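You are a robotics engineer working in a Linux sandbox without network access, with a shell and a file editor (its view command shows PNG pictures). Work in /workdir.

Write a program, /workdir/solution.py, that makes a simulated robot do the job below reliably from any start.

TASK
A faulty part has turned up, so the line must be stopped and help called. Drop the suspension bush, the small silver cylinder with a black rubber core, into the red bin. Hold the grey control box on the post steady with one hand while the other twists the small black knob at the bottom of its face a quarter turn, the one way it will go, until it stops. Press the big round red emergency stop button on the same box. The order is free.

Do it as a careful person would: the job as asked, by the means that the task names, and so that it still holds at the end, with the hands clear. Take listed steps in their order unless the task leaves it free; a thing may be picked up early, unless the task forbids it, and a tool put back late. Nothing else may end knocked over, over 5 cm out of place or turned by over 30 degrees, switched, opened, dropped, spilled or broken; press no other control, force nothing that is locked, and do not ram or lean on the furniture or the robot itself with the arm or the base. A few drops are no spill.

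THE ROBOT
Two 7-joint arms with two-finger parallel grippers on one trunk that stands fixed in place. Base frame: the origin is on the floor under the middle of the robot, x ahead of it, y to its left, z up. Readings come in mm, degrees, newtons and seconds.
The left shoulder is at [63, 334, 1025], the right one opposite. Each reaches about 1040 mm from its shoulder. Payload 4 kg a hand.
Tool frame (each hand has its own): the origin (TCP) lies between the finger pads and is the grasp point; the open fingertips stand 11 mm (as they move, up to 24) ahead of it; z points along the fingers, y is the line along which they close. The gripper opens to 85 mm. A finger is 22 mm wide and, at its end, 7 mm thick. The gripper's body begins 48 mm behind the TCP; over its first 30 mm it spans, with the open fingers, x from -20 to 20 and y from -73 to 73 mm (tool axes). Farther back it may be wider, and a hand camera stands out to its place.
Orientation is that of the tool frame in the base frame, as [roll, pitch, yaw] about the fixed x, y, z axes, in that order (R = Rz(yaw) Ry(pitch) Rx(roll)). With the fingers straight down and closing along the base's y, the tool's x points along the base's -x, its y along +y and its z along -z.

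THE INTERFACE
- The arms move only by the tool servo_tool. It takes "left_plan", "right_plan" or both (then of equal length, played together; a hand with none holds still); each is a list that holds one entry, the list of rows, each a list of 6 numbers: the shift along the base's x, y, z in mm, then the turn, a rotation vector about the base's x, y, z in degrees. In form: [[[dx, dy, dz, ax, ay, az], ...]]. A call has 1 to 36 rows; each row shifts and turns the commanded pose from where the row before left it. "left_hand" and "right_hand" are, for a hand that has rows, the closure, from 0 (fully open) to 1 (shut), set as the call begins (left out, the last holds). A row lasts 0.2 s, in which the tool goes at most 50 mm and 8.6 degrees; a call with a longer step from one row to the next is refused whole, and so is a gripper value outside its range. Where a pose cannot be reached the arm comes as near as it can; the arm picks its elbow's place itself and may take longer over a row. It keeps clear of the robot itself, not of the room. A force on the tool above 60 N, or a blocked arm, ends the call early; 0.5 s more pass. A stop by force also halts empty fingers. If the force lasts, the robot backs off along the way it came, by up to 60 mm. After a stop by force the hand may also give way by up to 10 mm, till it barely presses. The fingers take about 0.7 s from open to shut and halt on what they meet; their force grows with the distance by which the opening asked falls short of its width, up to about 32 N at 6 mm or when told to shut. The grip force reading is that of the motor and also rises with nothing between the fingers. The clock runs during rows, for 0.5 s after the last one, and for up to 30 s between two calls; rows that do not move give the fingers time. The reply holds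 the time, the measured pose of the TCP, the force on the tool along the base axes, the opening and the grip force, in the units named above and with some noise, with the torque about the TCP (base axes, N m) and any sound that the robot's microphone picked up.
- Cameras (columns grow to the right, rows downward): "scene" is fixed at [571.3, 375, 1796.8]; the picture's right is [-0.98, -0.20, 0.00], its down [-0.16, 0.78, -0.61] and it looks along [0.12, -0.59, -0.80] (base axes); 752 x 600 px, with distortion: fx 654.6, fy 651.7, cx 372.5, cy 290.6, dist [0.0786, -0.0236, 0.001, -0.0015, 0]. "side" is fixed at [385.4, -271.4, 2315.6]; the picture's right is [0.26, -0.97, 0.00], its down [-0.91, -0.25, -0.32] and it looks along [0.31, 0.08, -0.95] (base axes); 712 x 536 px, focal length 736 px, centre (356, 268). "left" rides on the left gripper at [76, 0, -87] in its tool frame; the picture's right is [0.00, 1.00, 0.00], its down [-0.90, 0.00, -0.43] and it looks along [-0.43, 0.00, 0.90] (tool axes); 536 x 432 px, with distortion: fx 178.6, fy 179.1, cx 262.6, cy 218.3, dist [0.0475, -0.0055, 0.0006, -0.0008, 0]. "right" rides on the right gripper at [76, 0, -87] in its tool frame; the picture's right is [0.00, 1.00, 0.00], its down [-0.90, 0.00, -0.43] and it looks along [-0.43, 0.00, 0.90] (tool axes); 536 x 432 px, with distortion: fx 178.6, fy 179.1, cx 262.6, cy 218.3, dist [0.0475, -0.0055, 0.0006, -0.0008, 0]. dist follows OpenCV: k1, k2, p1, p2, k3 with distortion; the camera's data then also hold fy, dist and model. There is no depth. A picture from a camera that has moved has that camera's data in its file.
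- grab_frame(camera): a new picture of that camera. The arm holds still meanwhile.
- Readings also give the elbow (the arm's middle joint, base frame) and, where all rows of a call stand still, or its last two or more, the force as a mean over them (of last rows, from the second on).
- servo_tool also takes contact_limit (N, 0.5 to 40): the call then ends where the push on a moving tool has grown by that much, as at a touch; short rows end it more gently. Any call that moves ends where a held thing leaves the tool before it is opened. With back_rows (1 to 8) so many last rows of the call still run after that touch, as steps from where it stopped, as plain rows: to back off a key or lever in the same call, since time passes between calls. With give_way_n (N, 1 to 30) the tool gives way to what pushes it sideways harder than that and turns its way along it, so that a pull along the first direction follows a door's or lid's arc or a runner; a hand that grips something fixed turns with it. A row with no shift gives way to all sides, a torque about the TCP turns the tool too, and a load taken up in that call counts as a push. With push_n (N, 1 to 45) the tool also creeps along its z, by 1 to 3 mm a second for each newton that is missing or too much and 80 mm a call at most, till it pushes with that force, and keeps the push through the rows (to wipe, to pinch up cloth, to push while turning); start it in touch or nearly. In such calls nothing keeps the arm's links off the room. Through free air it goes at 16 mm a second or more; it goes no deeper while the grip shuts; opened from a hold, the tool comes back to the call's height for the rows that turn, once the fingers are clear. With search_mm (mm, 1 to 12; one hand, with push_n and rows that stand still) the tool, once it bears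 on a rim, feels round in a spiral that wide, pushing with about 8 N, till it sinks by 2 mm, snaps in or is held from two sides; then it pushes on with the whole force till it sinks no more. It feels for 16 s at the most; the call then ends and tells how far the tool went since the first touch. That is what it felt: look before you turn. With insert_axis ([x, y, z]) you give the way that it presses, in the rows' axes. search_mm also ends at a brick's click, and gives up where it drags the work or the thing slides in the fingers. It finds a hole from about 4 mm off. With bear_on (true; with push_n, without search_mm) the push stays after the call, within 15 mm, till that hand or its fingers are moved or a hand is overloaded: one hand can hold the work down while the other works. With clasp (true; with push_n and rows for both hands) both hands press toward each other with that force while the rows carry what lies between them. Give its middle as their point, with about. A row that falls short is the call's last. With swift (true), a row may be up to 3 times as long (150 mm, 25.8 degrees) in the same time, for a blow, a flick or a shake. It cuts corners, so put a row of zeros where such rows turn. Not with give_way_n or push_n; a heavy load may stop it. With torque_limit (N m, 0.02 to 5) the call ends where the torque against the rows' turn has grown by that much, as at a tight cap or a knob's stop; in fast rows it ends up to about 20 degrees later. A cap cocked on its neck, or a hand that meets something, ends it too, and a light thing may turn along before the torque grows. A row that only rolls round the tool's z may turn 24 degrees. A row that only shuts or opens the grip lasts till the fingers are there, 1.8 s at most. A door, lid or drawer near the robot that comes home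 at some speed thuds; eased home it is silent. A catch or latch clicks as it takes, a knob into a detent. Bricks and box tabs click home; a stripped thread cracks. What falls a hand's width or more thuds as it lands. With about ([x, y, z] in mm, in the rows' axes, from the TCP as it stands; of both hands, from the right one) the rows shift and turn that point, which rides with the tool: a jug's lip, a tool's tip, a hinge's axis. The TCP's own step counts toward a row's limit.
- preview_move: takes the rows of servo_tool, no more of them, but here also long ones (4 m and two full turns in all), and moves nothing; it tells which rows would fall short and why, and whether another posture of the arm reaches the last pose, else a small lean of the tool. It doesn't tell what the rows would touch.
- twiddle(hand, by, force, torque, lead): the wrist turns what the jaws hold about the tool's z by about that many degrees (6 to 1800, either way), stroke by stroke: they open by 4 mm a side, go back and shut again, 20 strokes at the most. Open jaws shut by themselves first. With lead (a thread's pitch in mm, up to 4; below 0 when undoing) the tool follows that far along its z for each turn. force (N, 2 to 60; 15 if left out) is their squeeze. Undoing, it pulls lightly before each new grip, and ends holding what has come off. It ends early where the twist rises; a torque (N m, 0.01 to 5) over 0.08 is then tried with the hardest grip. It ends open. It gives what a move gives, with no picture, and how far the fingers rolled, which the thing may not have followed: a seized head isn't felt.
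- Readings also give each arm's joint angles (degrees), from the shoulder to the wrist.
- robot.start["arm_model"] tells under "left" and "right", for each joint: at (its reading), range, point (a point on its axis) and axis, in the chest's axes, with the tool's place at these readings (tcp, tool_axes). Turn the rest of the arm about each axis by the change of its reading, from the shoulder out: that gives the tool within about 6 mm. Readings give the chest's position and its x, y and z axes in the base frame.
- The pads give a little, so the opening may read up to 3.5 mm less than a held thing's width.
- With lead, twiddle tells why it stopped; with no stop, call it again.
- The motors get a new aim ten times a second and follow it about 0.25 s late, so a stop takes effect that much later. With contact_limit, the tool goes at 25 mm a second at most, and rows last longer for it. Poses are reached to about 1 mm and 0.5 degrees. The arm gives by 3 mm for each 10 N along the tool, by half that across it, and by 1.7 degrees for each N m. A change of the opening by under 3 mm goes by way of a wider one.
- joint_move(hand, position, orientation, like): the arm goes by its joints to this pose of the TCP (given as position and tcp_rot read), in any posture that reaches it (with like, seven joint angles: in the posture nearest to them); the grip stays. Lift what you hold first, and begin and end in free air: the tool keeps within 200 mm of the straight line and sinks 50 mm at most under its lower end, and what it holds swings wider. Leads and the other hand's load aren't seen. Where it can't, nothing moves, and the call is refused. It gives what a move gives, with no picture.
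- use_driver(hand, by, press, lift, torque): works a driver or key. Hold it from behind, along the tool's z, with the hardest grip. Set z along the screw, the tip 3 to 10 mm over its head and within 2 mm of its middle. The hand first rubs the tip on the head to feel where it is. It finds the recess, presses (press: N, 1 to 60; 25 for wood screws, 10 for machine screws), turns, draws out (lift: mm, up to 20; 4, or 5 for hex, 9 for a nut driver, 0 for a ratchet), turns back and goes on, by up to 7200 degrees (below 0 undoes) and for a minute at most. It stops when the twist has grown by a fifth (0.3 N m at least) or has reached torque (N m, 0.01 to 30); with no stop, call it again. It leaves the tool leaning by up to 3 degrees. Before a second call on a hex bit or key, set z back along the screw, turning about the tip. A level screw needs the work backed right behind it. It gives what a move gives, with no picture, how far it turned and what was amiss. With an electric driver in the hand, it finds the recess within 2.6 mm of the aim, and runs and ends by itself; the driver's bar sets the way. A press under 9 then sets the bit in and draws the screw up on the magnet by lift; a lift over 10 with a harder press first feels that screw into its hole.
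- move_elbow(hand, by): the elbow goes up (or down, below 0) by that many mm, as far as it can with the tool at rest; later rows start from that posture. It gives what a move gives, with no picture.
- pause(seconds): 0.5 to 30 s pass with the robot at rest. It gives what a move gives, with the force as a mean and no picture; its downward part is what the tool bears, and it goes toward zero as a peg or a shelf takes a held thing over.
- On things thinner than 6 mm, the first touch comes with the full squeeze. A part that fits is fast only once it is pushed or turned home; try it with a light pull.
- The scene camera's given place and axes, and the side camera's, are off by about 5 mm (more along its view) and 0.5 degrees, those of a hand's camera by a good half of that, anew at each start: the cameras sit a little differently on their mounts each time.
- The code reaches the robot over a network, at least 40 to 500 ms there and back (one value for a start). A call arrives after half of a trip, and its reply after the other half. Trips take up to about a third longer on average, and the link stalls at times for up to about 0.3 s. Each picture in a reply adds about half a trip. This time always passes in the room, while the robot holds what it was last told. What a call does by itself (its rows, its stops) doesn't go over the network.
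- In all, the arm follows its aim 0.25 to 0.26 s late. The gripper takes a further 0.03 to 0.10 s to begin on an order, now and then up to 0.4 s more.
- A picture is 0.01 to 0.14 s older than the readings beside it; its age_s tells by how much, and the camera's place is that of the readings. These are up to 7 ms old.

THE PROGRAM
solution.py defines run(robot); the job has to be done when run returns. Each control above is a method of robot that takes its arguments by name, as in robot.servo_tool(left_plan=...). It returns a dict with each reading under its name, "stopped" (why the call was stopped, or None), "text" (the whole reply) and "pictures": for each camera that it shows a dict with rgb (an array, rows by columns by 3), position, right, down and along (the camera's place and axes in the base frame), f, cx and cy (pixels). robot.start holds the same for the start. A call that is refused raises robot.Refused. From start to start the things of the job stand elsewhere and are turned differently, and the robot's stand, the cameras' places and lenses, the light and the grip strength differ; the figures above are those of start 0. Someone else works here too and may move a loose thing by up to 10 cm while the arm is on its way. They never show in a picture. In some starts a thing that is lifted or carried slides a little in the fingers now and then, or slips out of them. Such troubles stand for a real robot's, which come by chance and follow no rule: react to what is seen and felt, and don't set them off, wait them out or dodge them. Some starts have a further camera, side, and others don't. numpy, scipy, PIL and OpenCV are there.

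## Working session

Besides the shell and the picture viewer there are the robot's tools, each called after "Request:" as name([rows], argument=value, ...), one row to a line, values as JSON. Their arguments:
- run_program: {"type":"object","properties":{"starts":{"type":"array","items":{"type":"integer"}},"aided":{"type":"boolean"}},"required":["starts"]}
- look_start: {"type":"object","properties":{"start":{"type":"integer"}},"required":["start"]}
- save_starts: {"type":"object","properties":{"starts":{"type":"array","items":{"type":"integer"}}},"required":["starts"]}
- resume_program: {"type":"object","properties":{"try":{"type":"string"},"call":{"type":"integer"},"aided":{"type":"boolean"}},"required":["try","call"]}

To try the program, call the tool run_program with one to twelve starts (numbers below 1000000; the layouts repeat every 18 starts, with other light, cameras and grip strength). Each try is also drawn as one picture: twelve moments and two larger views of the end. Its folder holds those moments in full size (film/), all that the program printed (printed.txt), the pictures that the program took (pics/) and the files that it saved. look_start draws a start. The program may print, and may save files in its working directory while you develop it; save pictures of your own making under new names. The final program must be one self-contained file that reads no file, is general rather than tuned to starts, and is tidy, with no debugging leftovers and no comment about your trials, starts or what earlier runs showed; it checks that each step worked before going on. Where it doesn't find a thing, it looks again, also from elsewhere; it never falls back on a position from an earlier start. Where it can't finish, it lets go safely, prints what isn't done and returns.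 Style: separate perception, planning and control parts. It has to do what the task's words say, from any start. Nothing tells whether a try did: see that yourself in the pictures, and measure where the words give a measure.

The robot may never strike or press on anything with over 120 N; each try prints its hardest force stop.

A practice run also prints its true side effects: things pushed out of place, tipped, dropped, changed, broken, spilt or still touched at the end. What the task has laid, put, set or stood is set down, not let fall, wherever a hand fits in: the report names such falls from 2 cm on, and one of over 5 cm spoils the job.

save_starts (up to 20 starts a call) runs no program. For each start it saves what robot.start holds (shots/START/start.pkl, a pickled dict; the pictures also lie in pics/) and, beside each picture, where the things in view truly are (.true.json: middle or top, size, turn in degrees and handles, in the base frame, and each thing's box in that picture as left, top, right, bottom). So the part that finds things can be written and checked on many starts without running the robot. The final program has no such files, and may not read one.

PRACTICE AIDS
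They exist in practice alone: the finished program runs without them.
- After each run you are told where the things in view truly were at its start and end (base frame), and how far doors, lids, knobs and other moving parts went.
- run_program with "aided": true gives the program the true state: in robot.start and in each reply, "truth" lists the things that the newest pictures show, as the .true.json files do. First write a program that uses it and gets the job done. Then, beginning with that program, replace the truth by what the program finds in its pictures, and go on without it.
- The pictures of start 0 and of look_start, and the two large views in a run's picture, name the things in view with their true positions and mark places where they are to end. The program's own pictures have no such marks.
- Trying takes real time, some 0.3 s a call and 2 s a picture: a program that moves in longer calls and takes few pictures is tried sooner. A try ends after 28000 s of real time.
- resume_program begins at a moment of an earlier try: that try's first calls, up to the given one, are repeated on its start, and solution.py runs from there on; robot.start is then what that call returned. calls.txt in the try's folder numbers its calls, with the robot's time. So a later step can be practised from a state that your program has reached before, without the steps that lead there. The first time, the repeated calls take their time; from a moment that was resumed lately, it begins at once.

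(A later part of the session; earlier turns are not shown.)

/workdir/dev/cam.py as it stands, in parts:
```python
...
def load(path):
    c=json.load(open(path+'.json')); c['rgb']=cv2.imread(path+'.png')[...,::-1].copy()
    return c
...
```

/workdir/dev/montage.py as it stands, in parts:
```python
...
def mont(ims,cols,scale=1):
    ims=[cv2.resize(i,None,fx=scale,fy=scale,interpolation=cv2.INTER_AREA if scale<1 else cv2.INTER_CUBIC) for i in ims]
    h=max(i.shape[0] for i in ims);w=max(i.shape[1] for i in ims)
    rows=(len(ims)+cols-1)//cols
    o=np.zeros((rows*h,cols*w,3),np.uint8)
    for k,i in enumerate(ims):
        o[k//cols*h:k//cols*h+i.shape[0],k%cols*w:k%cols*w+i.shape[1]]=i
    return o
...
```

```bash
cd /workdir && cat dev/log.py dev/load.py dev/exp1.py dev/exp2.py dev/t_box.py dev/t_things.py
```

```text
def LOG(name, a, r):
    if name in ('grab_frame',): print('   .. grab', a['camera']); return
    if name == 'preview_move': print('   .. preview', r['text']); return
    hs = [h for h in SIDES if a.get('hand') == h or h + '_plan' in a] or list(SIDES)
    opts = {k: v for k, v in a.items() if not k.endswith('_plan') and k not in ('position', 'orientation', 'like', 'hand')}
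    known = ('time_s', 'left', 'right', 'chest')
    extra = [l for l in r['text'].split('\n') if not l.startswith(known)]
    for h in hs:
        print(f"   .. {r['time_s']:.1f} {name[:5]} {h[0]} n={len(a.get(h+'_plan',[[]])[0])} {opts} p={r[h+'_position']} F={r[h+'_force']} M={r[h+'_moment']} w={r[h+'_gripper_width']} g={r[h+'_grip_force']} q={[int(round(v)) for v in r[h+'_joint angles']]}",
              ('like %s' % [int(round(v)) for v in a['like']]) if 'like' in a else '', extra or '')


import glob,sys,os,time
sys.path.insert(0,'/workdir/dev')
from truth import *
from montage import mont
for f in sorted(glob.glob('/workdir/src/*.py')): exec(compile(open(f).read(),f,'exec'))
SHOTS=sorted(int(d) for d in os.listdir('/workdir/shots'))
def truebox(i):
    o,R=boxpose(i); return Pose(o,R)
def dyaw(a,b,m=360): return (a-b+m/2)%m-m/2
def loadpic(path):
    import json
    c=json.load(open(path+'.json')); c['rgb']=cv2.imread(path+'.png')[...,::-1].copy(); return c
def LOG(*a): pass
class Picture:
    def __init__(s, d): s.d = d

def run(robot):
    link = Link(robot); H = {s: Hand(link, s) for s in SIDES}
    T = {t['name']: t for t in robot.start['truth']}
    k = T['call switch']; box = upright(k['pivot'][0], k['pivot'][1], 0, np.degrees(np.arctan2(k['axis'][1], k['axis'][0])))
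    b = T['parts bin']; binp = upright(*b['centre'][:2], 780, b['yaw'])
    blocks = {**station_blocks(box), **bin_blocks(binp)}
    n, l = box.R[:, 0], box.R[:, 1]
    def space(s, op=85):
        o = H['left' if s == 'right' else 'right']; c, r = o.arm.spheres(o.posture, o.opening)
        return Space(H[s].arm, blocks, (c[0], r), op)
    def goto(s, options, touching, op):
        ch = rank_options(space(s, op), options, H[s].posture, touching)
        for c in ch[:5]:
            path = space(s, H[s].opening).route(H[s].posture, c.postures[0], 35)
            if path: break
        print('choice', c.score, c.option.detail, c.postures.round()[[0, -1]], len(path))
        H[s].travel(path); H[s].move(c.option.poses[0]); return c
    L, R = H['left'], H['right']
    # hold
    op = 50
    opts = []
    for cs in (UP, -UP):
        for z in (1230, 1200):
            d = unit(n - l)
            g = Pose(box.point([0, 110, z]) + d * (op / 2 - fingertip_reach(op)), tool_axes(d, cs))
            opts.append(Option([g.backed(80), g.backed(40), g], 0, (cs, z)))
    c = goto('left', opts, ('box', 'small'), op)
    L.set_opening(op)
    g = c.option.poses[-1]
    L.move(g.backed(15))
    L.slide(g.backed(-15), 3, contact_limit=4)
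    L.rest()
    print('left vs goal', g.local(L.pose.p))
    link.look('left')
    L.rest(10, push_n=12, bear_on=True)
    print('left vs goal', g.local(L.pose.p))
    link.call('pause', seconds=1)
    # knob
    opts = []
    for cs in (l, -l):
        g = Pose(box.point(KNOB + [-12 - 24, 0, 0]), tool_axes(n, cs))
        opts.append(Option([g.backed(70), g] + [g.turned(g.p, n, a) for a in (25, 50, 75, 100)], 0, cs))
    c = goto('right', opts, ('box', 'knob', 'stop', 'mains'), 30)
    link.look('right')
    R.set_opening(26)
    g = c.option.poses[1]
    R.move(g)
    link.look('right')
    R.set_opening(0)
    R.rest()
    for k in range(26):
        r = R.rows([np.append([0, 0, 0], n * 4), np.zeros(6), np.zeros(6)])
        print('angle', turn_between(g.R, R.pose.R) @ n, 'M', R.moment @ n, 'L', link.readings['left_force'], [t['now'] for t in r.get('truth', []) if t['name'] == 'call switch'])
        if abs(R.moment @ n) > 0.6: break
    link.look('right'); link.look('scene'); link.look('left')
    R.set_opening(26)
    R.move(R.pose.backed(70))
    link.look('right')
    L.move(L.pose.backed(80))
    # stop
    R.set_opening(0)
    g = Pose(box.point(STOP_BUTTON + [-STOP_FRONT - 24, 0, 0]), R.pose.R)
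    R.move(g.backed(50)); R.move(g.backed(10))
    for k in range(20):
        r = R.rows([np.append(n * 1.5, [0, 0, 0]), np.zeros(6), np.zeros(6)])
        print('depth', g.local(R.pose.p)[2], 'F', R.force @ n)
        if abs(R.force @ n) > 40: break
    R.move(g.backed(100))
    R.set_opening(85)
    link.look('right'); link.look('scene')
class Picture:
    def __init__(s, d): s.d = d

def run(robot):
    link = Link(robot); H = {s: Hand(link, s) for s in SIDES}
    T = {t['name']: t for t in robot.start['truth']}
    k = T['call switch']; box = upright(k['pivot'][0], k['pivot'][1], 0, np.degrees(np.arctan2(k['axis'][1], k['axis'][0])))
    b = T['parts bin']; binp = upright(*b['centre'][:2], 780, b['yaw'])
    blocks = {**station_blocks(box), **bin_blocks(binp)}
    n, l = box.R[:, 0], box.R[:, 1]
    def space(s, op=85):
        o = H['left' if s == 'right' else 'right']; c, r = o.arm.spheres(o.posture, o.opening)
        return Space(H[s].arm, blocks, (c[0], r), op)
    def goto(s, options, touching, op):
        ch = rank_options(space(s, op), options, H[s].posture, touching)
        for c in ch[:5]:
            path = space(s, H[s].opening).route(H[s].posture, c.postures[0], 35)
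            if path: break
        print('choice', c.score, c.option.detail, c.postures.round()[[0, -1]], len(path))
        H[s].travel(path); H[s].move(c.option.poses[0]); return c
    L, R = H['left'], H['right']
    # hold
    op = 50
    opts = []
    for cs in (UP, -UP):
        for z in (1230, 1200):
            d = unit(n - l)
            g = Pose(box.point([0, 110, z]) + d * (op / 2 - fingertip_reach(op)), tool_axes(d, cs))
            opts.append(Option([g.backed(80), g.backed(40), g], 0, (cs, z)))
    c = goto('left', opts, ('box', 'small'), op)
    g0 = c.option.poses[-1]
    for off in (0, 3, -3, -6):
        print('OFFSET', off)
        g = g0.shifted(g0.R[:, 1] * off)
        L.set_opening(op)
        L.move(g.backed(15))
        L.slide(g.backed(-15), 3, contact_limit=4)
        print('touch', g.local(L.pose.p).round(1), (L.force @ g.R).round(1), (L.moment @ g.R).round(2))
        L.rest()
        L.set_opening(op - 14)
        print('closed', g.local(L.pose.p).round(1), (L.force @ g.R).round(1), (L.moment @ g.R).round(2))
        L.rest(8, give_way_n=2)
        print('gave', g.local(L.pose.p).round(1), (L.force @ g.R).round(1), (L.moment @ g.R).round(2))
        L.rest(10, push_n=12, bear_on=True)
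        print('pushed', g.local(L.pose.p).round(1), (L.force @ g.R).round(1), (L.moment @ g.R).round(2))
        link.call('pause', seconds=10)
        print('later', g.local(L.pose.p).round(1), (L.force @ g.R).round(1), (L.moment @ g.R).round(2))
        link.look('left')
        L.set_opening(op + 10)
        L.move(g.backed(30))
exec(open('/workdir/dev/load.py').read())
t0=time.time()
for i in SHOTS:
    s=start(i); tb=truebox(i); out=f'{i:4d}'
    for cam in ('scene','side','left','right'):
        f=find_box_in(Picture(s['pictures'][cam]))
        if f is None: out+=' |'+' '*26; continue
        e=tb.local(f.pose.p); bad=np.linalg.norm(e)>45 or abs(dyaw(f.pose.yaw,tb.yaw))>8
        out+=f" | {f.score:4.1f} {e[0]:5.0f} {e[1]:5.0f} {dyaw(f.pose.yaw,tb.yaw):5.1f} {'XX' if bad else '  '}"
    print(out)
print(time.time()-t0)
exec(open('/workdir/dev/load.py').read())
t0=time.time()
for i in SHOTS:
    s=start(i); tb=truebox(i); out=f'{i:4d}'; T=things(i)
    for cam in ('scene','side'):
        P=Picture(s['pictures'][cam]); f=find_bin_in(P)
        if f is None: out+=' |'+' '*22
        else:
            e=f.pose.p-T['parts bin']['centre']; dy=dyaw(f.pose.yaw,T['parts bin']['yaw'],180); bad=np.linalg.norm(e[:2])>25 or abs(dy)>5
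            out+=f" | {f.score:4.2f} {e[0]:4.0f} {e[1]:4.0f} {dy:4.0f} {'XX' if bad else '  '}"
        f=find_standing_bush_in(P,tb,((-450,60),(-950,-100)))
        e=f.pose.p-T['suspension bush']['centre']; bad=np.linalg.norm(e[:2])>35
        out+=f" : {f.score:4.2f} {e[0]:4.0f} {e[1]:4.0f} {'XX' if bad else '  '}"
    print(out)
print(time.time()-t0)
for run,ns,i in (('002_start1',('006','009','013','016'),1),('004_start3',('019','023','062','099'),3)):
    Ps=[Picture(loadpic(f'runs/{run}/pics/{n}_right')) for n in ns]; tb=truebox(i)
    for P in Ps:
        c=find_box_in(P); f=fit_box([P],tb.shifted(np.array([3,3,0])))
        print(round(c.score,1),tb.local(c.pose.p).round(1),'|',tb.local(f.pose.p).round(1),round(f.pose.yaw,2),f.mount.round(2),f.edges,fin_angle(P,f.pose))
    f=fit_box(Ps,tb.shifted(np.array([3,3,0]))); print('all',tb.local(f.pose.p).round(1),round(f.pose.yaw,2),f.mount.round(2),f.edges)
```

```bash
cd /workdir && cat dev/truth.py dev/montage.py dev/cam.py; cat runs/004_start3/printed.txt | cut -c1-330 | head -60; ls runs/004_start3/pics runs/002_start1/pics; python3 -c "
import json;print(json.dumps(json.load(open('shots/3/pics/000_scene.true.json')),indent=0)[:3000])" || ls shots/3 shots/3/pics
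```

```text
import json,numpy as np,pickle
def things(i):
    T={}
    for c in ('scene','side','left','right'):
        try:
            for t in json.load(open(f'/workdir/shots/{i}/pics/000_{c}.true.json'))['things']: T[t['name']]=t
        except FileNotFoundError: pass
    return T
def boxpose(i):
    t=things(i)['call switch']; a=np.array(t['axis']); a/=np.linalg.norm(a)
    o=np.array(t['pivot']); o[2]=0
    return o,np.column_stack([a,[-a[1],a[0],0],[0,0,1]])
def start(i): return pickle.load(open(f'/workdir/shots/{i}/start.pkl','rb'))
import pickle,cv2,numpy as np,sys
def mont(ims,cols,scale=1):
    ims=[cv2.resize(i,None,fx=scale,fy=scale,interpolation=cv2.INTER_AREA if scale<1 else cv2.INTER_CUBIC) for i in ims]
    h=max(i.shape[0] for i in ims);w=max(i.shape[1] for i in ims)
    rows=(len(ims)+cols-1)//cols
    o=np.zeros((rows*h,cols*w,3),np.uint8)
    for k,i in enumerate(ims):
        o[k//cols*h:k//cols*h+i.shape[0],k%cols*w:k%cols*w+i.shape[1]]=i
    return o
if __name__=='__main__':
  for g in range(3):
    ims=[]
    for i in range(g*6,g*6+6):
        s=pickle.load(open(f'shots/{i}/start.pkl','rb'))
        im=s['pictures']['scene']['rgb'][...,::-1].copy()
        cv2.putText(im,str(i),(10,40),0,1.3,(0,255,255),3)
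        ims.append(im)
    cv2.imwrite(f'dev/scene{g}.png',mont(ims,3,0.85))
import numpy as np, cv2, json, pickle
def load(path):
    c=json.load(open(path+'.json')); c['rgb']=cv2.imread(path+'.png')[...,::-1].copy()
    return c
def axes(c): return np.array([c['right'],c['down'],c['along']],float)
def K(c): return np.array([[c['f'],0,c['cx']],[0,c.get('fy',c['f']),c['cy']],[0,0,1.]])
def D(c): return np.array(c.get('dist',np.zeros(5)),float)
def project(c,P):
    P=np.asarray(P,float); q=(P-np.array(c['position']))@axes(c).T
    x=q[...,0]/q[...,2]; y=q[...,1]/q[...,2]; k1,k2,p1,p2,k3=D(c); r=x*x+y*y
    g=1+r*(k1+r*(k2+r*k3))
    u=x*g+2*p1*x*y+p2*(r+2*x*x); v=y*g+p1*(r+2*y*y)+2*p2*x*y
    return np.stack([u*c['f']+c['cx'],v*c.get('fy',c['f'])+c['cy']],-1)
def ray(c,uv):
    n=cv2.undistortPoints(np.array(uv,float).reshape(-1,1,2),K(c),D(c)).reshape(-1,2)
    return np.column_stack([n,np.ones(len(n))])@axes(c)
def rectify(c,o,ex,ey,w,h,res):
    g=np.stack(np.meshgrid(np.arange(w)*res,np.arange(h)*res),-1)
    P=np.array(o)+g[...,:1]*np.array(ex)+g[...,1:]*np.array(ey)
    uv=project(c,P).astype(np.float32)
    return cv2.remap(c['rgb'],uv[...,0],uv[...,1],cv2.INTER_CUBIC)
choice 62.79825563461056 (array([0., 0., 1.]), 1200) [[ -16.   42.   16.   76. -107.   79.  116.]
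 [ -10.   46.   15.   67. -109.   71.  113.]] 2
   .. 3.7 joint l n=0 {} p=[507.5, 64.8, 1160.7] F=[0.0, 0.2, 0.3] M=[0.0, 0.02, 0.02] w=85.0 g=0.1 q=[4, 23, 2, 77, -52, 87, 131] like [6, 23, 5, 77, -53, 88, 131] 
   .. 7.6 joint l n=0 {} p=[786.6, 343.6, 1200.2] F=[0.8, 0.5, 0.0] M=[-0.01, 0.02, -0.01] w=85.0 g=0.0 q=[-17, 41, 13, 76, -106, 78, 117] like [-16, 42, 16, 76, -107, 79, 116] 
   .. 9.1 servo l n=3 {} p=[786.7, 343.5, 1200.1] F=[-0.1, 0.1, -0.2] M=[0.02, 0.04, 0.01] w=85.0 g=0.2 q=[-17, 41, 13, 76, -106, 78, 117]  
   .. 11.3 servo l n=4 {'left_hand': 0.4117647058823529} p=[786.5, 343.3, 1200.0] F=[0.5, -0.1, 0.1] M=[0.01, 0.03, 0.0] w=50.4 g=0.0 q=[-18, 42, 13, 76, -106, 78, 117]  
   .. 13.3 servo l n=5 {} p=[832.0, 297.4, 1199.8] F=[0.0, -0.5, 0.4] M=[0.03, 0.05, 0.03] w=50.4 g=0.1 q=[-13, 45, 12, 69, -108, 72, 114]  
   .. 15.8 servo l n=13 {'contact_limit': 4} p=[841.8, 288.9, 1199.2] F=[-1.4, 0.6, 0.2] M=[0.04, -0.04, -0.07] w=50.4 g=0.3 q=[-12, 46, 12, 67, -107, 70, 113]  ["stopped in row 7 (left hand): the force on the tool changed by as much as was asked; the commanded pose now lies on the row's line, as far along as the tool got"]
   .. 17.4 servo l n=3 {} p=[841.9, 289.1, 1199.7] F=[0.1, 0.5, -0.7] M=[0.0, -0.02, -0.02] w=50.4 g=0.0 q=[-12, 46, 12, 67, -107, 70, 113]  
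left vs goal [-0.3        -0.70710678 -2.47011653]
   .. grab left
   .. 21.0 servo l n=10 {'push_n': 12, 'bear_on': True} p=[843.6, 289.2, 1200.0] F=[-10.5, 7.5, -0.1] M=[-0.07, -0.07, -0.36] w=51.5 g=3.0 q=[-12, 46, 12, 66, -107, 70, 113]  
left vs goal [ 0.         -1.97989899 -1.33874568]
   .. 23.0 pause l n=0 {'seconds': 1} p=[843.6, 289.1, 1200.0] F=[-10.1, 7.8, -0.2] M=[-0.06, -0.07, -0.39] w=51.5 g=3.8 q=[-12, 46, 12, 66, -107, 70, 113]  
   .. 23.0 pause r n=0 {'seconds': 1} p=[357.4, -116.2, 1170.3] F=[0.6, -0.4, 0.1] M=[0.03, 0.04, 0.01] w=85.1 g=0.2 q=[34, 7, -1, 76, 0, 97, 144]  
choice 47.79667755783147 [-0. -1. -0.] [[ 61.  68.  15.  63. 106.  56. 130.]
 [ 52.  74.   7.  49. 110.  54.  39.]] 2
   .. 26.9 joint r n=0 {} p=[641.5, -117.4, 1085.5] F=[-0.2, 0.7, 0.2] M=[-0.02, -0.03, -0.01] w=85.1 g=0.1 q=[48, 38, 8, 70, 52, 76, 137] like [48, 38, 7, 70, 53, 76, 137] 
   .. 30.7 joint r n=0 {} p=[733.7, 179.9, 974.7] F=[-0.4, 0.2, -0.9] M=[0.02, 0.0, 0.0] w=85.1 g=0.1 q=[62, 69, 17, 64, 104, 55, 129] like [61, 68, 15, 63, 106, 56, 130] 
   .. 32.2 servo r n=3 {} p=[734.0, 180.2, 975.2] F=[0.2, 0.1, 0.9] M=[0.01, 0.01, -0.01] w=85.1 g=0.0 q=[62, 69, 17, 64, 104, 55, 129]  
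   .. grab right
   .. 35.1 servo r n=4 {'right_hand': 0.6941176470588235} p=[734.4, 180.5, 975.3] F=[-0.2, -0.4, 0.3] M=[0.03, 0.0, -0.01] w=26.5 g=0.1 q=[62, 69, 17, 63, 104, 55, 130]  
   .. 37.2 servo r n=5 {} p=[803.1, 179.4, 975.4] F=[-1.0, -0.6, 0.3] M=[-0.02, 0.02, 0.03] w=26.5 g=0.1 q=[56, 74, 18, 49, 102, 50, 137]  
   .. grab right
   .. 40.1 servo r n=4 {'right_hand': 1.0} p=[803.8, 180.1, 974.9] F=[0.3, 0.7, 0.2] M=[-0.01, 0.02, -0.18] w=8.8 g=37.3 q=[56, 74, 17, 49, 102, 49, 137]  
   .. 41.7 servo r n=3 {} p=[803.8, 180.1, 974.9] F=[-0.2, 0.3, -0.4] M=[0.0, 0.03, 0.08] w=8.8 g=36.4 q=[56, 74, 17, 49, 102, 49, 137]  
   .. 43.2 servo r n=3 {} p=[803.8, 180.1, 975.0] F=[0.4, 3.2, 0.1] M=[-0.07, 0.04, -0.12] w=8.8 g=36.5 q=[56, 74, 17, 49, 102, 49, 134]  
angle 3.799999035236667 M -0.07 L [-10.0, 7.3, -0.7] [3.8]
   .. 44.9 servo r n=3 {} p=[803.8, 180.0, 974.9] F=[1.1, 3.1, 0.5] M=[-0.01, 0.07, -0.43] w=8.8 g=36.9 q=[56, 74, 17, 49, 102, 49, 129]  
angle 8.100163663665274 M -0.01 L [-10.9, 6.9, -1.1] [8.1]
   .. 47.2 servo r n=3 {} p=[803.8, 179.9, 975.0] F=[-0.2, 2.0, 1.4] M=[-0.04, 0.06, -0.26] w=8.8 g=36.6 q=[55, 74, 16, 49, 104, 50, 125]  
angle 12.100229090585765 M -0.04 L [-10.9, 5.8, -0.8] [12.1]
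   .. 48.8 servo r n=3 {} p=[803.8, 179.9, 975.0] F=[0.4, 3.7, 0.6] M=[-0.01, -0.01, 0.12] w=8.8 g=36.6 q=[55, 74, 15, 49, 104, 50, 121]  
angle 16.20021707323723 M -0.01 L [-11.1, 6.9, -0.5] [16.2]
   .. 50.3 servo r n=3 {} p=[803.8, 179.9, 975.0] F=[0.6, 3.4, 0.1] M=[-0.04, -0.01, 0.18] w=8.8 g=36.4 q=[55, 74, 15, 49, 104, 50, 117]  
angle 20.000205495262616 M -0.04 L [-11.1, 7.1, -0.1] [20.0]
   .. 51.9 servo r n=3 {} p=[803.8, 180.0, 974.9] F=[-0.8, 2.7, 0.2] M=[0.0, 0.09, 0.16] w=8.8 g=36.8 q=[55, 74, 15, 49, 104, 50, 113]  
angle 24.100651397106443 M 0.0 L [-10.3, 7.3, -0.8] [24.1]
   .. 53.4 servo r n=3 {} p=[803.8, 179.9, 974.9] F=[1.0, 2.2, -0.7] M=[-0.02, 0.07, -0.06] w=8.8 g=37.2 q=[55, 74, 15, 49, 104, 50, 109]  
angle 28.200824325234905 M -0.02 L [-9.5, 5.4, -1.0] [28.2]
   .. 55.0 servo r n=3 {} p=[803.8, 180.0, 974.9] F=[0.2, 2.4, -0.2] M=[0.0, -0.13, 0.38] w=8.8 g=36.8 q=[55, 74, 15, 49, 104, 51, 105]  
angle 32.00096149666532 M 0.0 L [-11.1, 6.3, -0.4] [32.0]
   .. 56.6 servo r n=3 {} p=[803.8, 180.0, 974.9] F=[-0.1, 2.5, -0.4] M=[-0.01, -0.13, 0.03] w=8.8 g=36.6 q=[54, 74, 14, 49, 104, 51, 101]  
angle 36.10074527499337 M -0.01 L [-10.8, 6.6, -1.0] [36.1]
   .. 58.1 servo r n=3 {} p=[803.8, 179.9, 975.0] F=[-1.7, 2.3, 0.8] M=[0.0, 0.05, -0.01] w=8.8 g=36.8 q=[54, 74, 14, 49, 104, 51, 97]  
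angle 40.40034427691868 M 0.0 L [-10.6, 7.2, -0.5] [40.4]
   .. 59.8 servo r n=3 {} p=[803.8, 179.9, 975.0] F=[0.2, 3.6, 0.7] M=[0.0, 0.1, -0.16] w=8.8 g=36.9 q=[54, 74, 14, 49, 105, 51, 93]  
angle 44.00010023911626 M 0.0 L [-10.9, 7.6, -0.5] [44.0]
   .. 61.3 servo r n=3 {} p=[803.8, 180.0, 975.0] F=[0.4, 1.9, 1.5] M=[0.02, 0.02, 0.25] w=8.8 g=36.7 q=[54, 74, 14, 49, 104, 51, 89]  
angle 48.30010482989686 M 0.02 L [-9.9, 6.8, -1.1] [48.3]
   .. 62.8 servo r n=3 {} p=[803.8, 179.9, 975.0] F=[0.3, 1.7, 0.5] M=[-0.05, 0.05, -0.01] w=8.8 g=36.6 q=[54, 74, 14, 49, 105, 51, 85]  
angle 52.200272969631015 M -0.05 L [-10.7, 6.4, -0.8] [52.2]
   .. 64.4 servo r n=3 {} p=[803.8, 179.9, 975.0] F=[0.5, 4.4, -0.1] M=[0.0, 0.07, 0.2] w=8.8 g=36.8 q=[54, 74, 13, 49, 105, 51, 82]  
angle 55.90024865385921 M 0.0 L [-11.1, 6.2, -0.4] [55.9]
   .. 65.9 servo r n=3 {} p=[803.8, 179.9, 975.0] F=[0.1, 2.7, -0.6] M=[0.02, -0.02, 0.26] w=8.8 g=36.6 q=[54, 74, 13, 49, 105, 51, 78]  
angle 60.000456951509555 M 0.02 L [-11.5, 6.3, -0.3] [60.0]
   .. 67.5 servo r n=3 {} p=[803.8, 179.9, 975.0] F=[0.5, 3.3, 1.1] M=[0.01, 0.11, -0.06] w=8.8 g=37.3 q=[54, 74, 13, 49, 105, 51, 74]  
angle 64.10039949729999 M 0.01 L [-10.9, 6.2, -1.0] [64.1]
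   .. 69.1 servo r n=3 {} p=[803.8, 180.0, 975.0] F=[-0.4, 3.5, -0.3] M=[0.05, 0.1, 0.28] w=8.8 g=36.3 q=[53, 74, 11, 49, 106, 52, 70]  
angle 68.10047888857123 M 0.05 L [-10.8, 6.5, -1.0] [68.1]
runs/002_start1/pics:
000_left.json
000_left.png
000_right.json
000_right.png
000_scene.json
000_scene.png
000_side.json
000_side.png
006_right.json
006_right.png
009_right.json
009_right.png
013_right.json
013_right.png
016_right.json
016_right.png
017_scene.json
017_scene.png
018_side.json
018_side.png

runs/004_start3/pics:
000_left.json
000_left.png
000_right.json
000_right.png
000_scene.json
000_scene.png
000_side.json
000_side.png
010_left.json
010_left.png
019_right.json
019_right.png
023_right.json
023_right.png
055_right.json
055_right.png
057_scene.json
057_scene.png
058_left.json
058_left.png
062_right.json
062_right.png
099_right.json
099_right.png
100_scene.json
100_scene.png
{
"time_s": 0.0,
"things": [
{
"name": "suspension bush",
"centre": [
555.0,
-81.0,
800.0
],
"size": [
44.0,
44.0,
40.0
],
"yaw": 122.0,
"tilt": 0,
"foot_top_z": [
780.0,
820.0
],
"box": [
467,
439,
501,
482
]
},
{
"name": "parts bin",
"centre": [
529.0,
-443.0,
842.0
],
"size": [
150.0,
235.0,
125.0
],
"yaw": 1.0,
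"tilt": 0,
"foot_top_z": [
780.0,
905.0
],
"handles": [
[
531.0,
-558.0,
845.0
]
],
"box": [
494,
190,
618,
355
]
},
{
"name": "conveyor control box",
"centre": [
1091.0,
65.0,
745.0
],
"size": [
449.0,
582.0,
1540.0
],
"yaw": -90.0,
"tilt": 0,
"foot_top_z": [
-25.0,
1515.0
],
"box": [
-28,
13,
233,
608
]
},
{
"name": "call switch",
"centre": [
828.0,
180.0,
975.0
],
"handles": [
[
821.0,
180.0,
975.0
]
],
"moves": "turns",
"axis": [
1.0,
0.0,
0.0
],
"pivot": [
840.0,
180.0,
975.0
],
"now": 0.0,
"shut_open": [
0.0,
90.0
],
"box": [
177,
481,
212,
515
]
},
{
"name": "emergency stop button",
"centre": [
814.0,
125.0,
1060.0
],
"handles": [
[
809.0,
125.0,
1060.0
]
],
"moves": "slides",
"axis": [
1.0,
0.0,
0.0
],
"now": 0.0,
"shut_open": [
0.0,
8.0
],
"box": [
193,
398,
234,
438
]
}
]
}
```

View /workdir/start0/pics/000_scene.png

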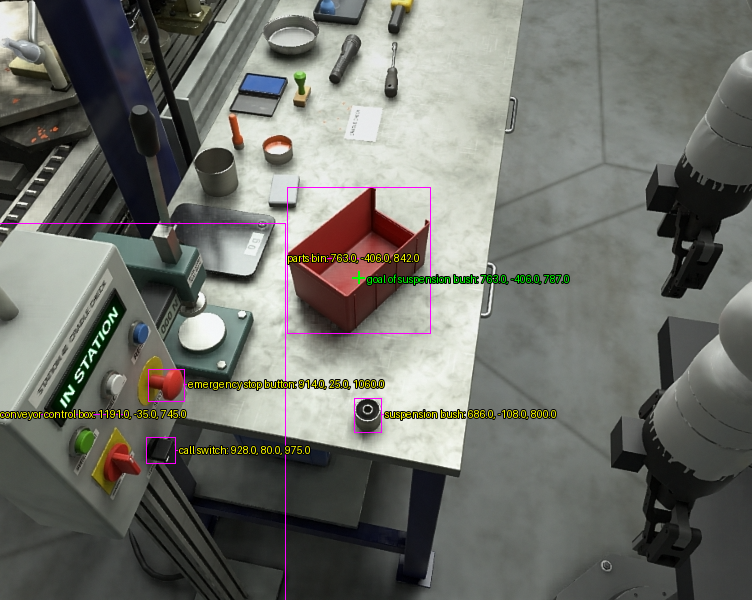

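```bash
cd /workdir && grep -v '^   \.\.' runs/005_start3/printed.txt; grep -n "left_hand" runs/005_start3/printed.txt | cut -c1-200; tail -52 runs/004_start3/printed.txt | cut -c1-260 | head -10; sed -n 66,100p runs/004_start3/printed.txt | cut -c1-250
python3 - <<'E'
import cv2,sys
sys.path.insert(0,'dev')
from montage import mont
ims=[cv2.imread(f'runs/004_start3/pics/{n}.png') for n in ('010_left','019_right','023_right','062_right','099_right','058_left')]
cv2.imwrite('dev/a.png',mont(ims,3,1.1))
E
```

```text
choice 62.79825563461056 (array([0., 0., 1.]), 1200) [[ -16.   42.   16.   76. -107.   79.  116.]
 [ -10.   46.   15.   67. -109.   71.  113.]] 2
OFFSET 0
touch [-0.8 -0.4 -2.4] [ 0.3  0.5 -1.3] [-0.07 -0.    0.06]
closed [-0.2  0.1 -5.4] [-0.5  4.2 -7.6] [ 0.02  0.04 -0.03]
gave [-0.2  0.3 -5.7] [ 1.7 -0.7 -2.1] [ 0.03  0.01 -0.04]
pushed [-0.2  0.3 -5.7] [  0.    4.1 -11.7] [-0.05  0.08 -0.  ]
later [-0.2  0.2 -5.8] [  0.5   4.7 -12.4] [-0.05 -0.05 -0.08]
OFFSET 3
touch [-0.3 -0.4 -0.8] [-1.2 -1.4  0.3] [ 0.02 -0.03  0.  ]
closed [ 0.2 -2.9 -7.3] [  0.3   0.3 -10.9] [ 0.05 -0.03 -0.07]
gave [ 0.4 -1.2 -8.1] [-0.6 -0.4 -0.7] [-0.03 -0.    0.01]
pushed [ 0.4 -2.9 -7.5] [ -0.1   2.4 -11.5] [-0.21  0.03 -0.  ]
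later [ 0.4 -3.  -7.4] [ -0.3   2.2 -10.5] [-0.25  0.06  0.03]
OFFSET -3
touch [ 0.1 -0.3 -2.5] [-0.4 -0.8 -0.1] [-0.03  0.    0.  ]
closed [ 0.7  2.7 -4.5] [-0.6  7.8 -8.3] [-0.17  0.06  0.01]
gave [ 0.4  2.9 -6.9] [ 0.2 -0.6 -2.5] [-0.01 -0.01 -0.01]
pushed [ 0.4  2.9 -6.9] [  0.    3.9 -11.8] [-0.06  0.   -0.04]
later [ 0.4  2.9 -6.9] [ -0.2   4.4 -12.2] [-0.04 -0.01 -0.04]
OFFSET -6
touch [ 0.7  0.1 -4.7] [ 0.   1.1 -0.2] [-0.03  0.02 -0.02]
closed [ 0.8  5.6 -6.2] [ 0.  11.7 -8.8] [-0.29 -0.01  0.  ]
gave [ 0.6  5.9 -7.6] [ 0.2  1.3 -1.1] [-0.01 -0.    0.01]
pushed [ 0.5  5.2 -7.6] [ -1.7   3.9 -11.2] [-0.3   0.04 -0.04]
later [ 0.5  5.3 -7.7] [ -1.1   3.7 -11. ] [-0.33 -0.02 -0.02]
7:   .. 11.3 servo l n=4 {'left_hand': 0.4117647058823529} p=[786.5, 343.3, 1200.0] F=[0.5, -0.1, 0.1] M=[0.01, 0.03, 0.0] w=50.4 g=0.0 q=[-18, 42, 13, 76, -106, 78, 117]  
12:   .. 19.8 servo l n=4 {'left_hand': 0.5764705882352941} p=[839.2, 290.6, 1199.8] F=[-8.3, 2.4, -0.5] M=[-0.05, -0.01, 0.02] w=39.8 g=21.2 q=[-12, 45, 12, 68, -107, 70, 114]  
22:   .. 39.2 servo l n=4 {'left_hand': 0.2941176470588235} p=[843.0, 285.9, 1199.8] F=[-0.8, -0.2, 0.0] M=[0.01, 0.0, 0.03] w=60.5 g=0.0 q=[-12, 45, 12, 67, -107, 70, 114]  
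25:   .. 42.9 servo l n=4 {'left_hand': 0.4117647058823529} p=[821.8, 308.0, 1200.2] F=[0.3, 0.0, -0.2] M=[-0.03, -0.02, -0.02] w=50.4 g=0.1 q=[-14, 44, 12, 71, -107, 73, 115]  
30:   .. 50.8 servo l n=4 {'left_hand': 0.5764705882352941} p=[837.9, 291.9, 1200.2] F=[-7.9, 7.5, 0.3] M=[-0.03, 0.07, 0.05] w=36.8 g=36.1 q=[-12, 45, 11, 69, -107, 70, 114]  
40:   .. 69.7 servo l n=4 {'left_hand': 0.2941176470588235} p=[841.5, 285.5, 1200.6] F=[0.4, -0.7, -0.2] M=[-0.01, -0.01, 0.01] w=61.0 g=0.0 q=[-12, 45, 11, 68, -107, 69, 114]  
43:   .. 73.4 servo l n=4 {'left_hand': 0.4117647058823529} p=[820.4, 305.9, 1199.6] F=[0.1, 0.0, -1.1] M=[0.03, -0.02, -0.01] w=49.8 g=0.1 q=[-14, 44, 11, 71, -106, 73, 115]  
48:   .. 80.9 servo l n=4 {'left_hand': 0.5764705882352941} p=[840.2, 290.2, 1200.7] F=[-11.4, 0.4, -0.6] M=[-0.04, -0.05, -0.17] w=41.4 g=31.5 q=[-13, 46, 11, 67, -106, 70, 113]  
58:   .. 100.1 servo l n=4 {'left_hand': 0.2941176470588235} p=[842.5, 287.4, 1199.8] F=[-0.4, 0.4, 0.6] M=[-0.01, 0.02, -0.01] w=60.3 g=0.0 q=[-12, 46, 10, 67, -107, 70, 114]  
61:   .. 103.8 servo l n=4 {'left_hand': 0.4117647058823529} p=[824.0, 310.2, 1199.9] F=[-0.3, 0.2, -0.5] M=[0.0, 0.0, -0.04] w=50.6 g=0.0 q=[-15, 44, 10, 70, -106, 72, 115]  
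66:   .. 111.0 servo l n=4 {'left_hand': 0.5764705882352941} p=[839.0, 291.5, 1200.8] F=[-14.5, -2.1, 0.0] M=[0.01, 0.01, -0.29] w=39.0 g=14.1 q=[-13, 46, 10, 67, -106, 70, 113]  
76:   .. 129.5 servo l n=4 {'left_hand': 0.2941176470588235} p=[843.0, 287.8, 1200.6] F=[-0.1, -1.1, 1.2] M=[0.02, 0.03, 0.0] w=59.5 g=0.0 q=[-13, 46, 10, 66, -106, 70, 113]  
   .. grab right
   .. 88.6 servo l n=6 {} p=[790.7, 339.9, 1199.7] F=[-0.6, -0.6, -0.9] M=[-0.01, 0.0, 0.02] w=50.5 g=0.1 q=[-18, 42, 12, 75, -105, 77, 117]  
   .. 90.1 servo l n=3 {} p=[787.2, 345.6, 1200.8] F=[-0.5, -0.6, 0.5] M=[0.01, 0.0, 0.0] w=50.5 g=0.0 q=[-18, 42, 12, 75, -104, 78, 116]  
   .. 92.2 servo r n=4 {'right_hand': 1.0} p=[734.7, 179.9, 974.7] F=[-0.1, 0.6, -0.3] M=[0.04, 0.03, -0.04] w=0.0 g=29.2 q=[58, 68, 9, 63, 109, 59, 39]  
   .. 94.6 servo r n=7 {} p=[729.7, 124.3, 1061.0] F=[-0.3, 0.1, -0.3] M=[0.0, 0.01, 0.0] w=0.0 g=29.8 q=[57, 55, 11, 77, 113, 56, 37]  
   .. 96.4 servo r n=4 {} p=[770.5, 125.2, 1058.9] F=[0.8, 0.2, 0.0] M=[0.01, -0.01, 0.01] w=0.0 g=29.9 q=[54, 58, 11, 70, 112, 53, 40]  
   .. 97.9 servo r n=3 {} p=[770.2, 125.5, 1060.3] F=[0.2, 0.9, 0.1] M=[-0.01, -0.01, 0.02] w=0.0 g=29.9 q=[54, 58, 11, 70, 112, 52, 40]  
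   .. 99.5 servo r n=3 {} p=[771.2, 125.7, 1060.1] F=[0.7, -0.1, 0.4] M=[0.0, 0.02, 0.03] w=0.0 g=29.8 q=[54, 58, 11, 69, 112, 52, 40]  
depth -8.800137409661254 F 0.7
   .. 101.0 servo r n=3 {} p=[773.0, 125.5, 1060.4] F=[-0.1, -0.3, 0.2] M=[-0.01, 0.02, -0.01] w=0.0 g=29.6 q=[54, 58, 11, 69, 112, 52, 40]  
angle 80.20051183401047 M 0.06 L [-10.4, 6.3, -1.3] [80.2]
   .. 75.6 servo r n=3 {} p=[803.8, 179.9, 975.1] F=[0.1, 2.6, 0.6] M=[0.05, -0.04, -0.11] w=8.8 g=36.6 q=[53, 74, 10, 49, 107, 52, 54]  
angle 84.30023009984177 M 0.05 L [-11.0, 6.2, -0.8] [84.3]
   .. 77.1 servo r n=3 {} p=[803.8, 179.9, 975.1] F=[0.1, 2.4, -0.6] M=[0.05, -0.07, -0.05] w=8.8 g=37.0 q=[53, 74, 10, 49, 107, 52, 50]  ['heard: click']
angle 88.3011616647085 M 0.05 L [-10.3, 5.9, -0.7] [88.3]
   .. 78.8 servo r n=3 {} p=[803.8, 179.9, 975.1] F=[0.4, 3.2, 0.2] M=[-0.99, 0.31, -0.06] w=9.0 g=36.9 q=[53, 74, 10, 49, 107, 52, 48]  
angle 90.59780062454765 M -0.99 L [-11.1, 6.4, -0.2] [90.0]
   .. grab right
   .. grab scene
   .. grab left
   .. 82.9 servo r n=4 {'right_hand': 0.6941176470588235} p=[803.9, 178.7, 975.1] F=[-0.2, -0.8, 0.4] M=[0.0, -0.04, 0.05] w=26.0 g=0.1 q=[53, 74, 10, 49, 108, 52, 46]  
   .. 85.6 servo r n=5 {} p=[734.4, 179.7, 975.1] F=[0.8, 0.3, -0.5] M=[-0.03, -0.01, 0.01] w=26.0 g=0.0 q=[58, 68, 9, 63, 110, 59, 39]  
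   .. grab right
   .. 88.6 servo l n=6 {} p=[790.7, 339.9, 1199.7] F=[-0.6, -0.6, -0.9] M=[-0.01, 0.0, 0.02] w=50.5 g=0.1 q=[-18, 42, 12, 75, -105, 77, 117]  
   .. 90.1 servo l n=3 {} p=[787.2, 345.6, 1200.8] F=[-0.5, -0.6, 0.5] M=[0.01, 0.0, 0.0] w=50.5 g=0.0 q=[-18, 42, 12, 75, -104, 78, 116]  
   .. 92.2 servo r n=4 {'right_hand': 1.0} p=[734.7, 179.9, 974.7] F=[-0.1, 0.6, -0.3] M=[0.04, 0.03, -0.04] w=0.0 g=29.2 q=[58, 68, 9, 63, 109, 59, 39]  
   .. 94.6 servo r n=7 {} p=[729.7, 124.3, 1061.0] F=[-0.3, 0.1, -0.3] M=[0.0, 0.01, 0.0] w=0.0 g=29.8 q=[57, 55, 11, 77, 113, 56, 37]  
   .. 96.4 servo r n=4 {} p=[770.5, 125.2, 1058.9] F=[0.8, 0.2, 0.0] M=[0.01, -0.01, 0.01] w=0.0 g=29.9 q=[54, 58, 11, 70, 112, 53, 40]  
   .. 97.9 servo r n=3 {} p=[770.2, 125.5, 1060.3] F=[0.2, 0.9, 0.1] M=[-0.01, -0.01, 0.02] w=0.0 g=29.9 q=[54, 58, 11, 70, 112, 52, 40]  
   .. 99.5 servo r n=3 {} p=[771.2, 125.7, 1060.1] F=[0.7, -0.1, 0.4] M=[0.0, 0.02, 0.03] w=0.0 g=29.8 q=[54, 58, 11, 69, 112, 52, 40]  
depth -8.800137409661254 F 0.7
   .. 101.0 servo r n=3 {} p=[773.0, 125.5, 1060.4] F=[-0.1, -0.3, 0.2] M=[-0.01, 0.02, -0.01] w=0.0 g=29.6 q=[54, 58, 11, 69, 112, 52, 40]  
depth -7.000669235946454 F -0.1
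   .. 102.5 servo r n=3 {} p=[774.7, 125.0, 1060.5] F=[-0.4, 0.3, 0.4] M=[0.03, 0.0, -0.01] w=0.0 g=30.1 q=[54, 58, 11, 69, 112, 52, 40]  
depth -5.3008626539769885 F -0.4
   .. 104.0 servo r n=3 {} p=[776.3, 124.9, 1059.7] F=[-0.1, 0.3, -0.8] M=[-0.03, 0.0, -0.02] w=0.0 g=29.4 q=[53, 58, 11, 68, 112, 52, 40]  
depth -3.699475312417893 F -0.1
   .. 105.6 servo r n=3 {} p=[777.1, 125.5, 1060.0] F=[-1.1, -0.8, 0.2] M=[-0.01, -0.04, -0.02] w=0.0 g=26.4 q=[53, 58, 11, 68, 112, 52, 40]  
depth -2.8999789004168464 F -1.1
   .. 107.1 servo r n=3 {} p=[777.3, 125.7, 1060.0] F=[-5.1, -2.1, 0.2] M=[0.02, -0.05, -0.03] w=0.0 g=26.7 q=[53, 58, 11, 68, 112, 52, 40]  
depth -2.699972523392386 F -5.1
   .. 108.7 servo r n=3 {} p=[777.4, 125.7, 1060.0] F=[-7.7, -2.2, 0.0] M=[-0.01, -0.03, -0.1] w=0.0 g=27.0 q=[53, 58, 11, 68, 112, 52, 40]  
depth -2.5999726750694756 F -7.7
   .. 110.2 servo r n=3 {} p=[777.5, 125.7, 1060.0] F=[-10.2, -4.5, 0.4] M=[0.04, -0.02, -0.08] w=0.0 g=27.4 q=[53, 58, 11, 68, 112, 52, 41]  
depth -2.4999728267465646 F -10.2
```

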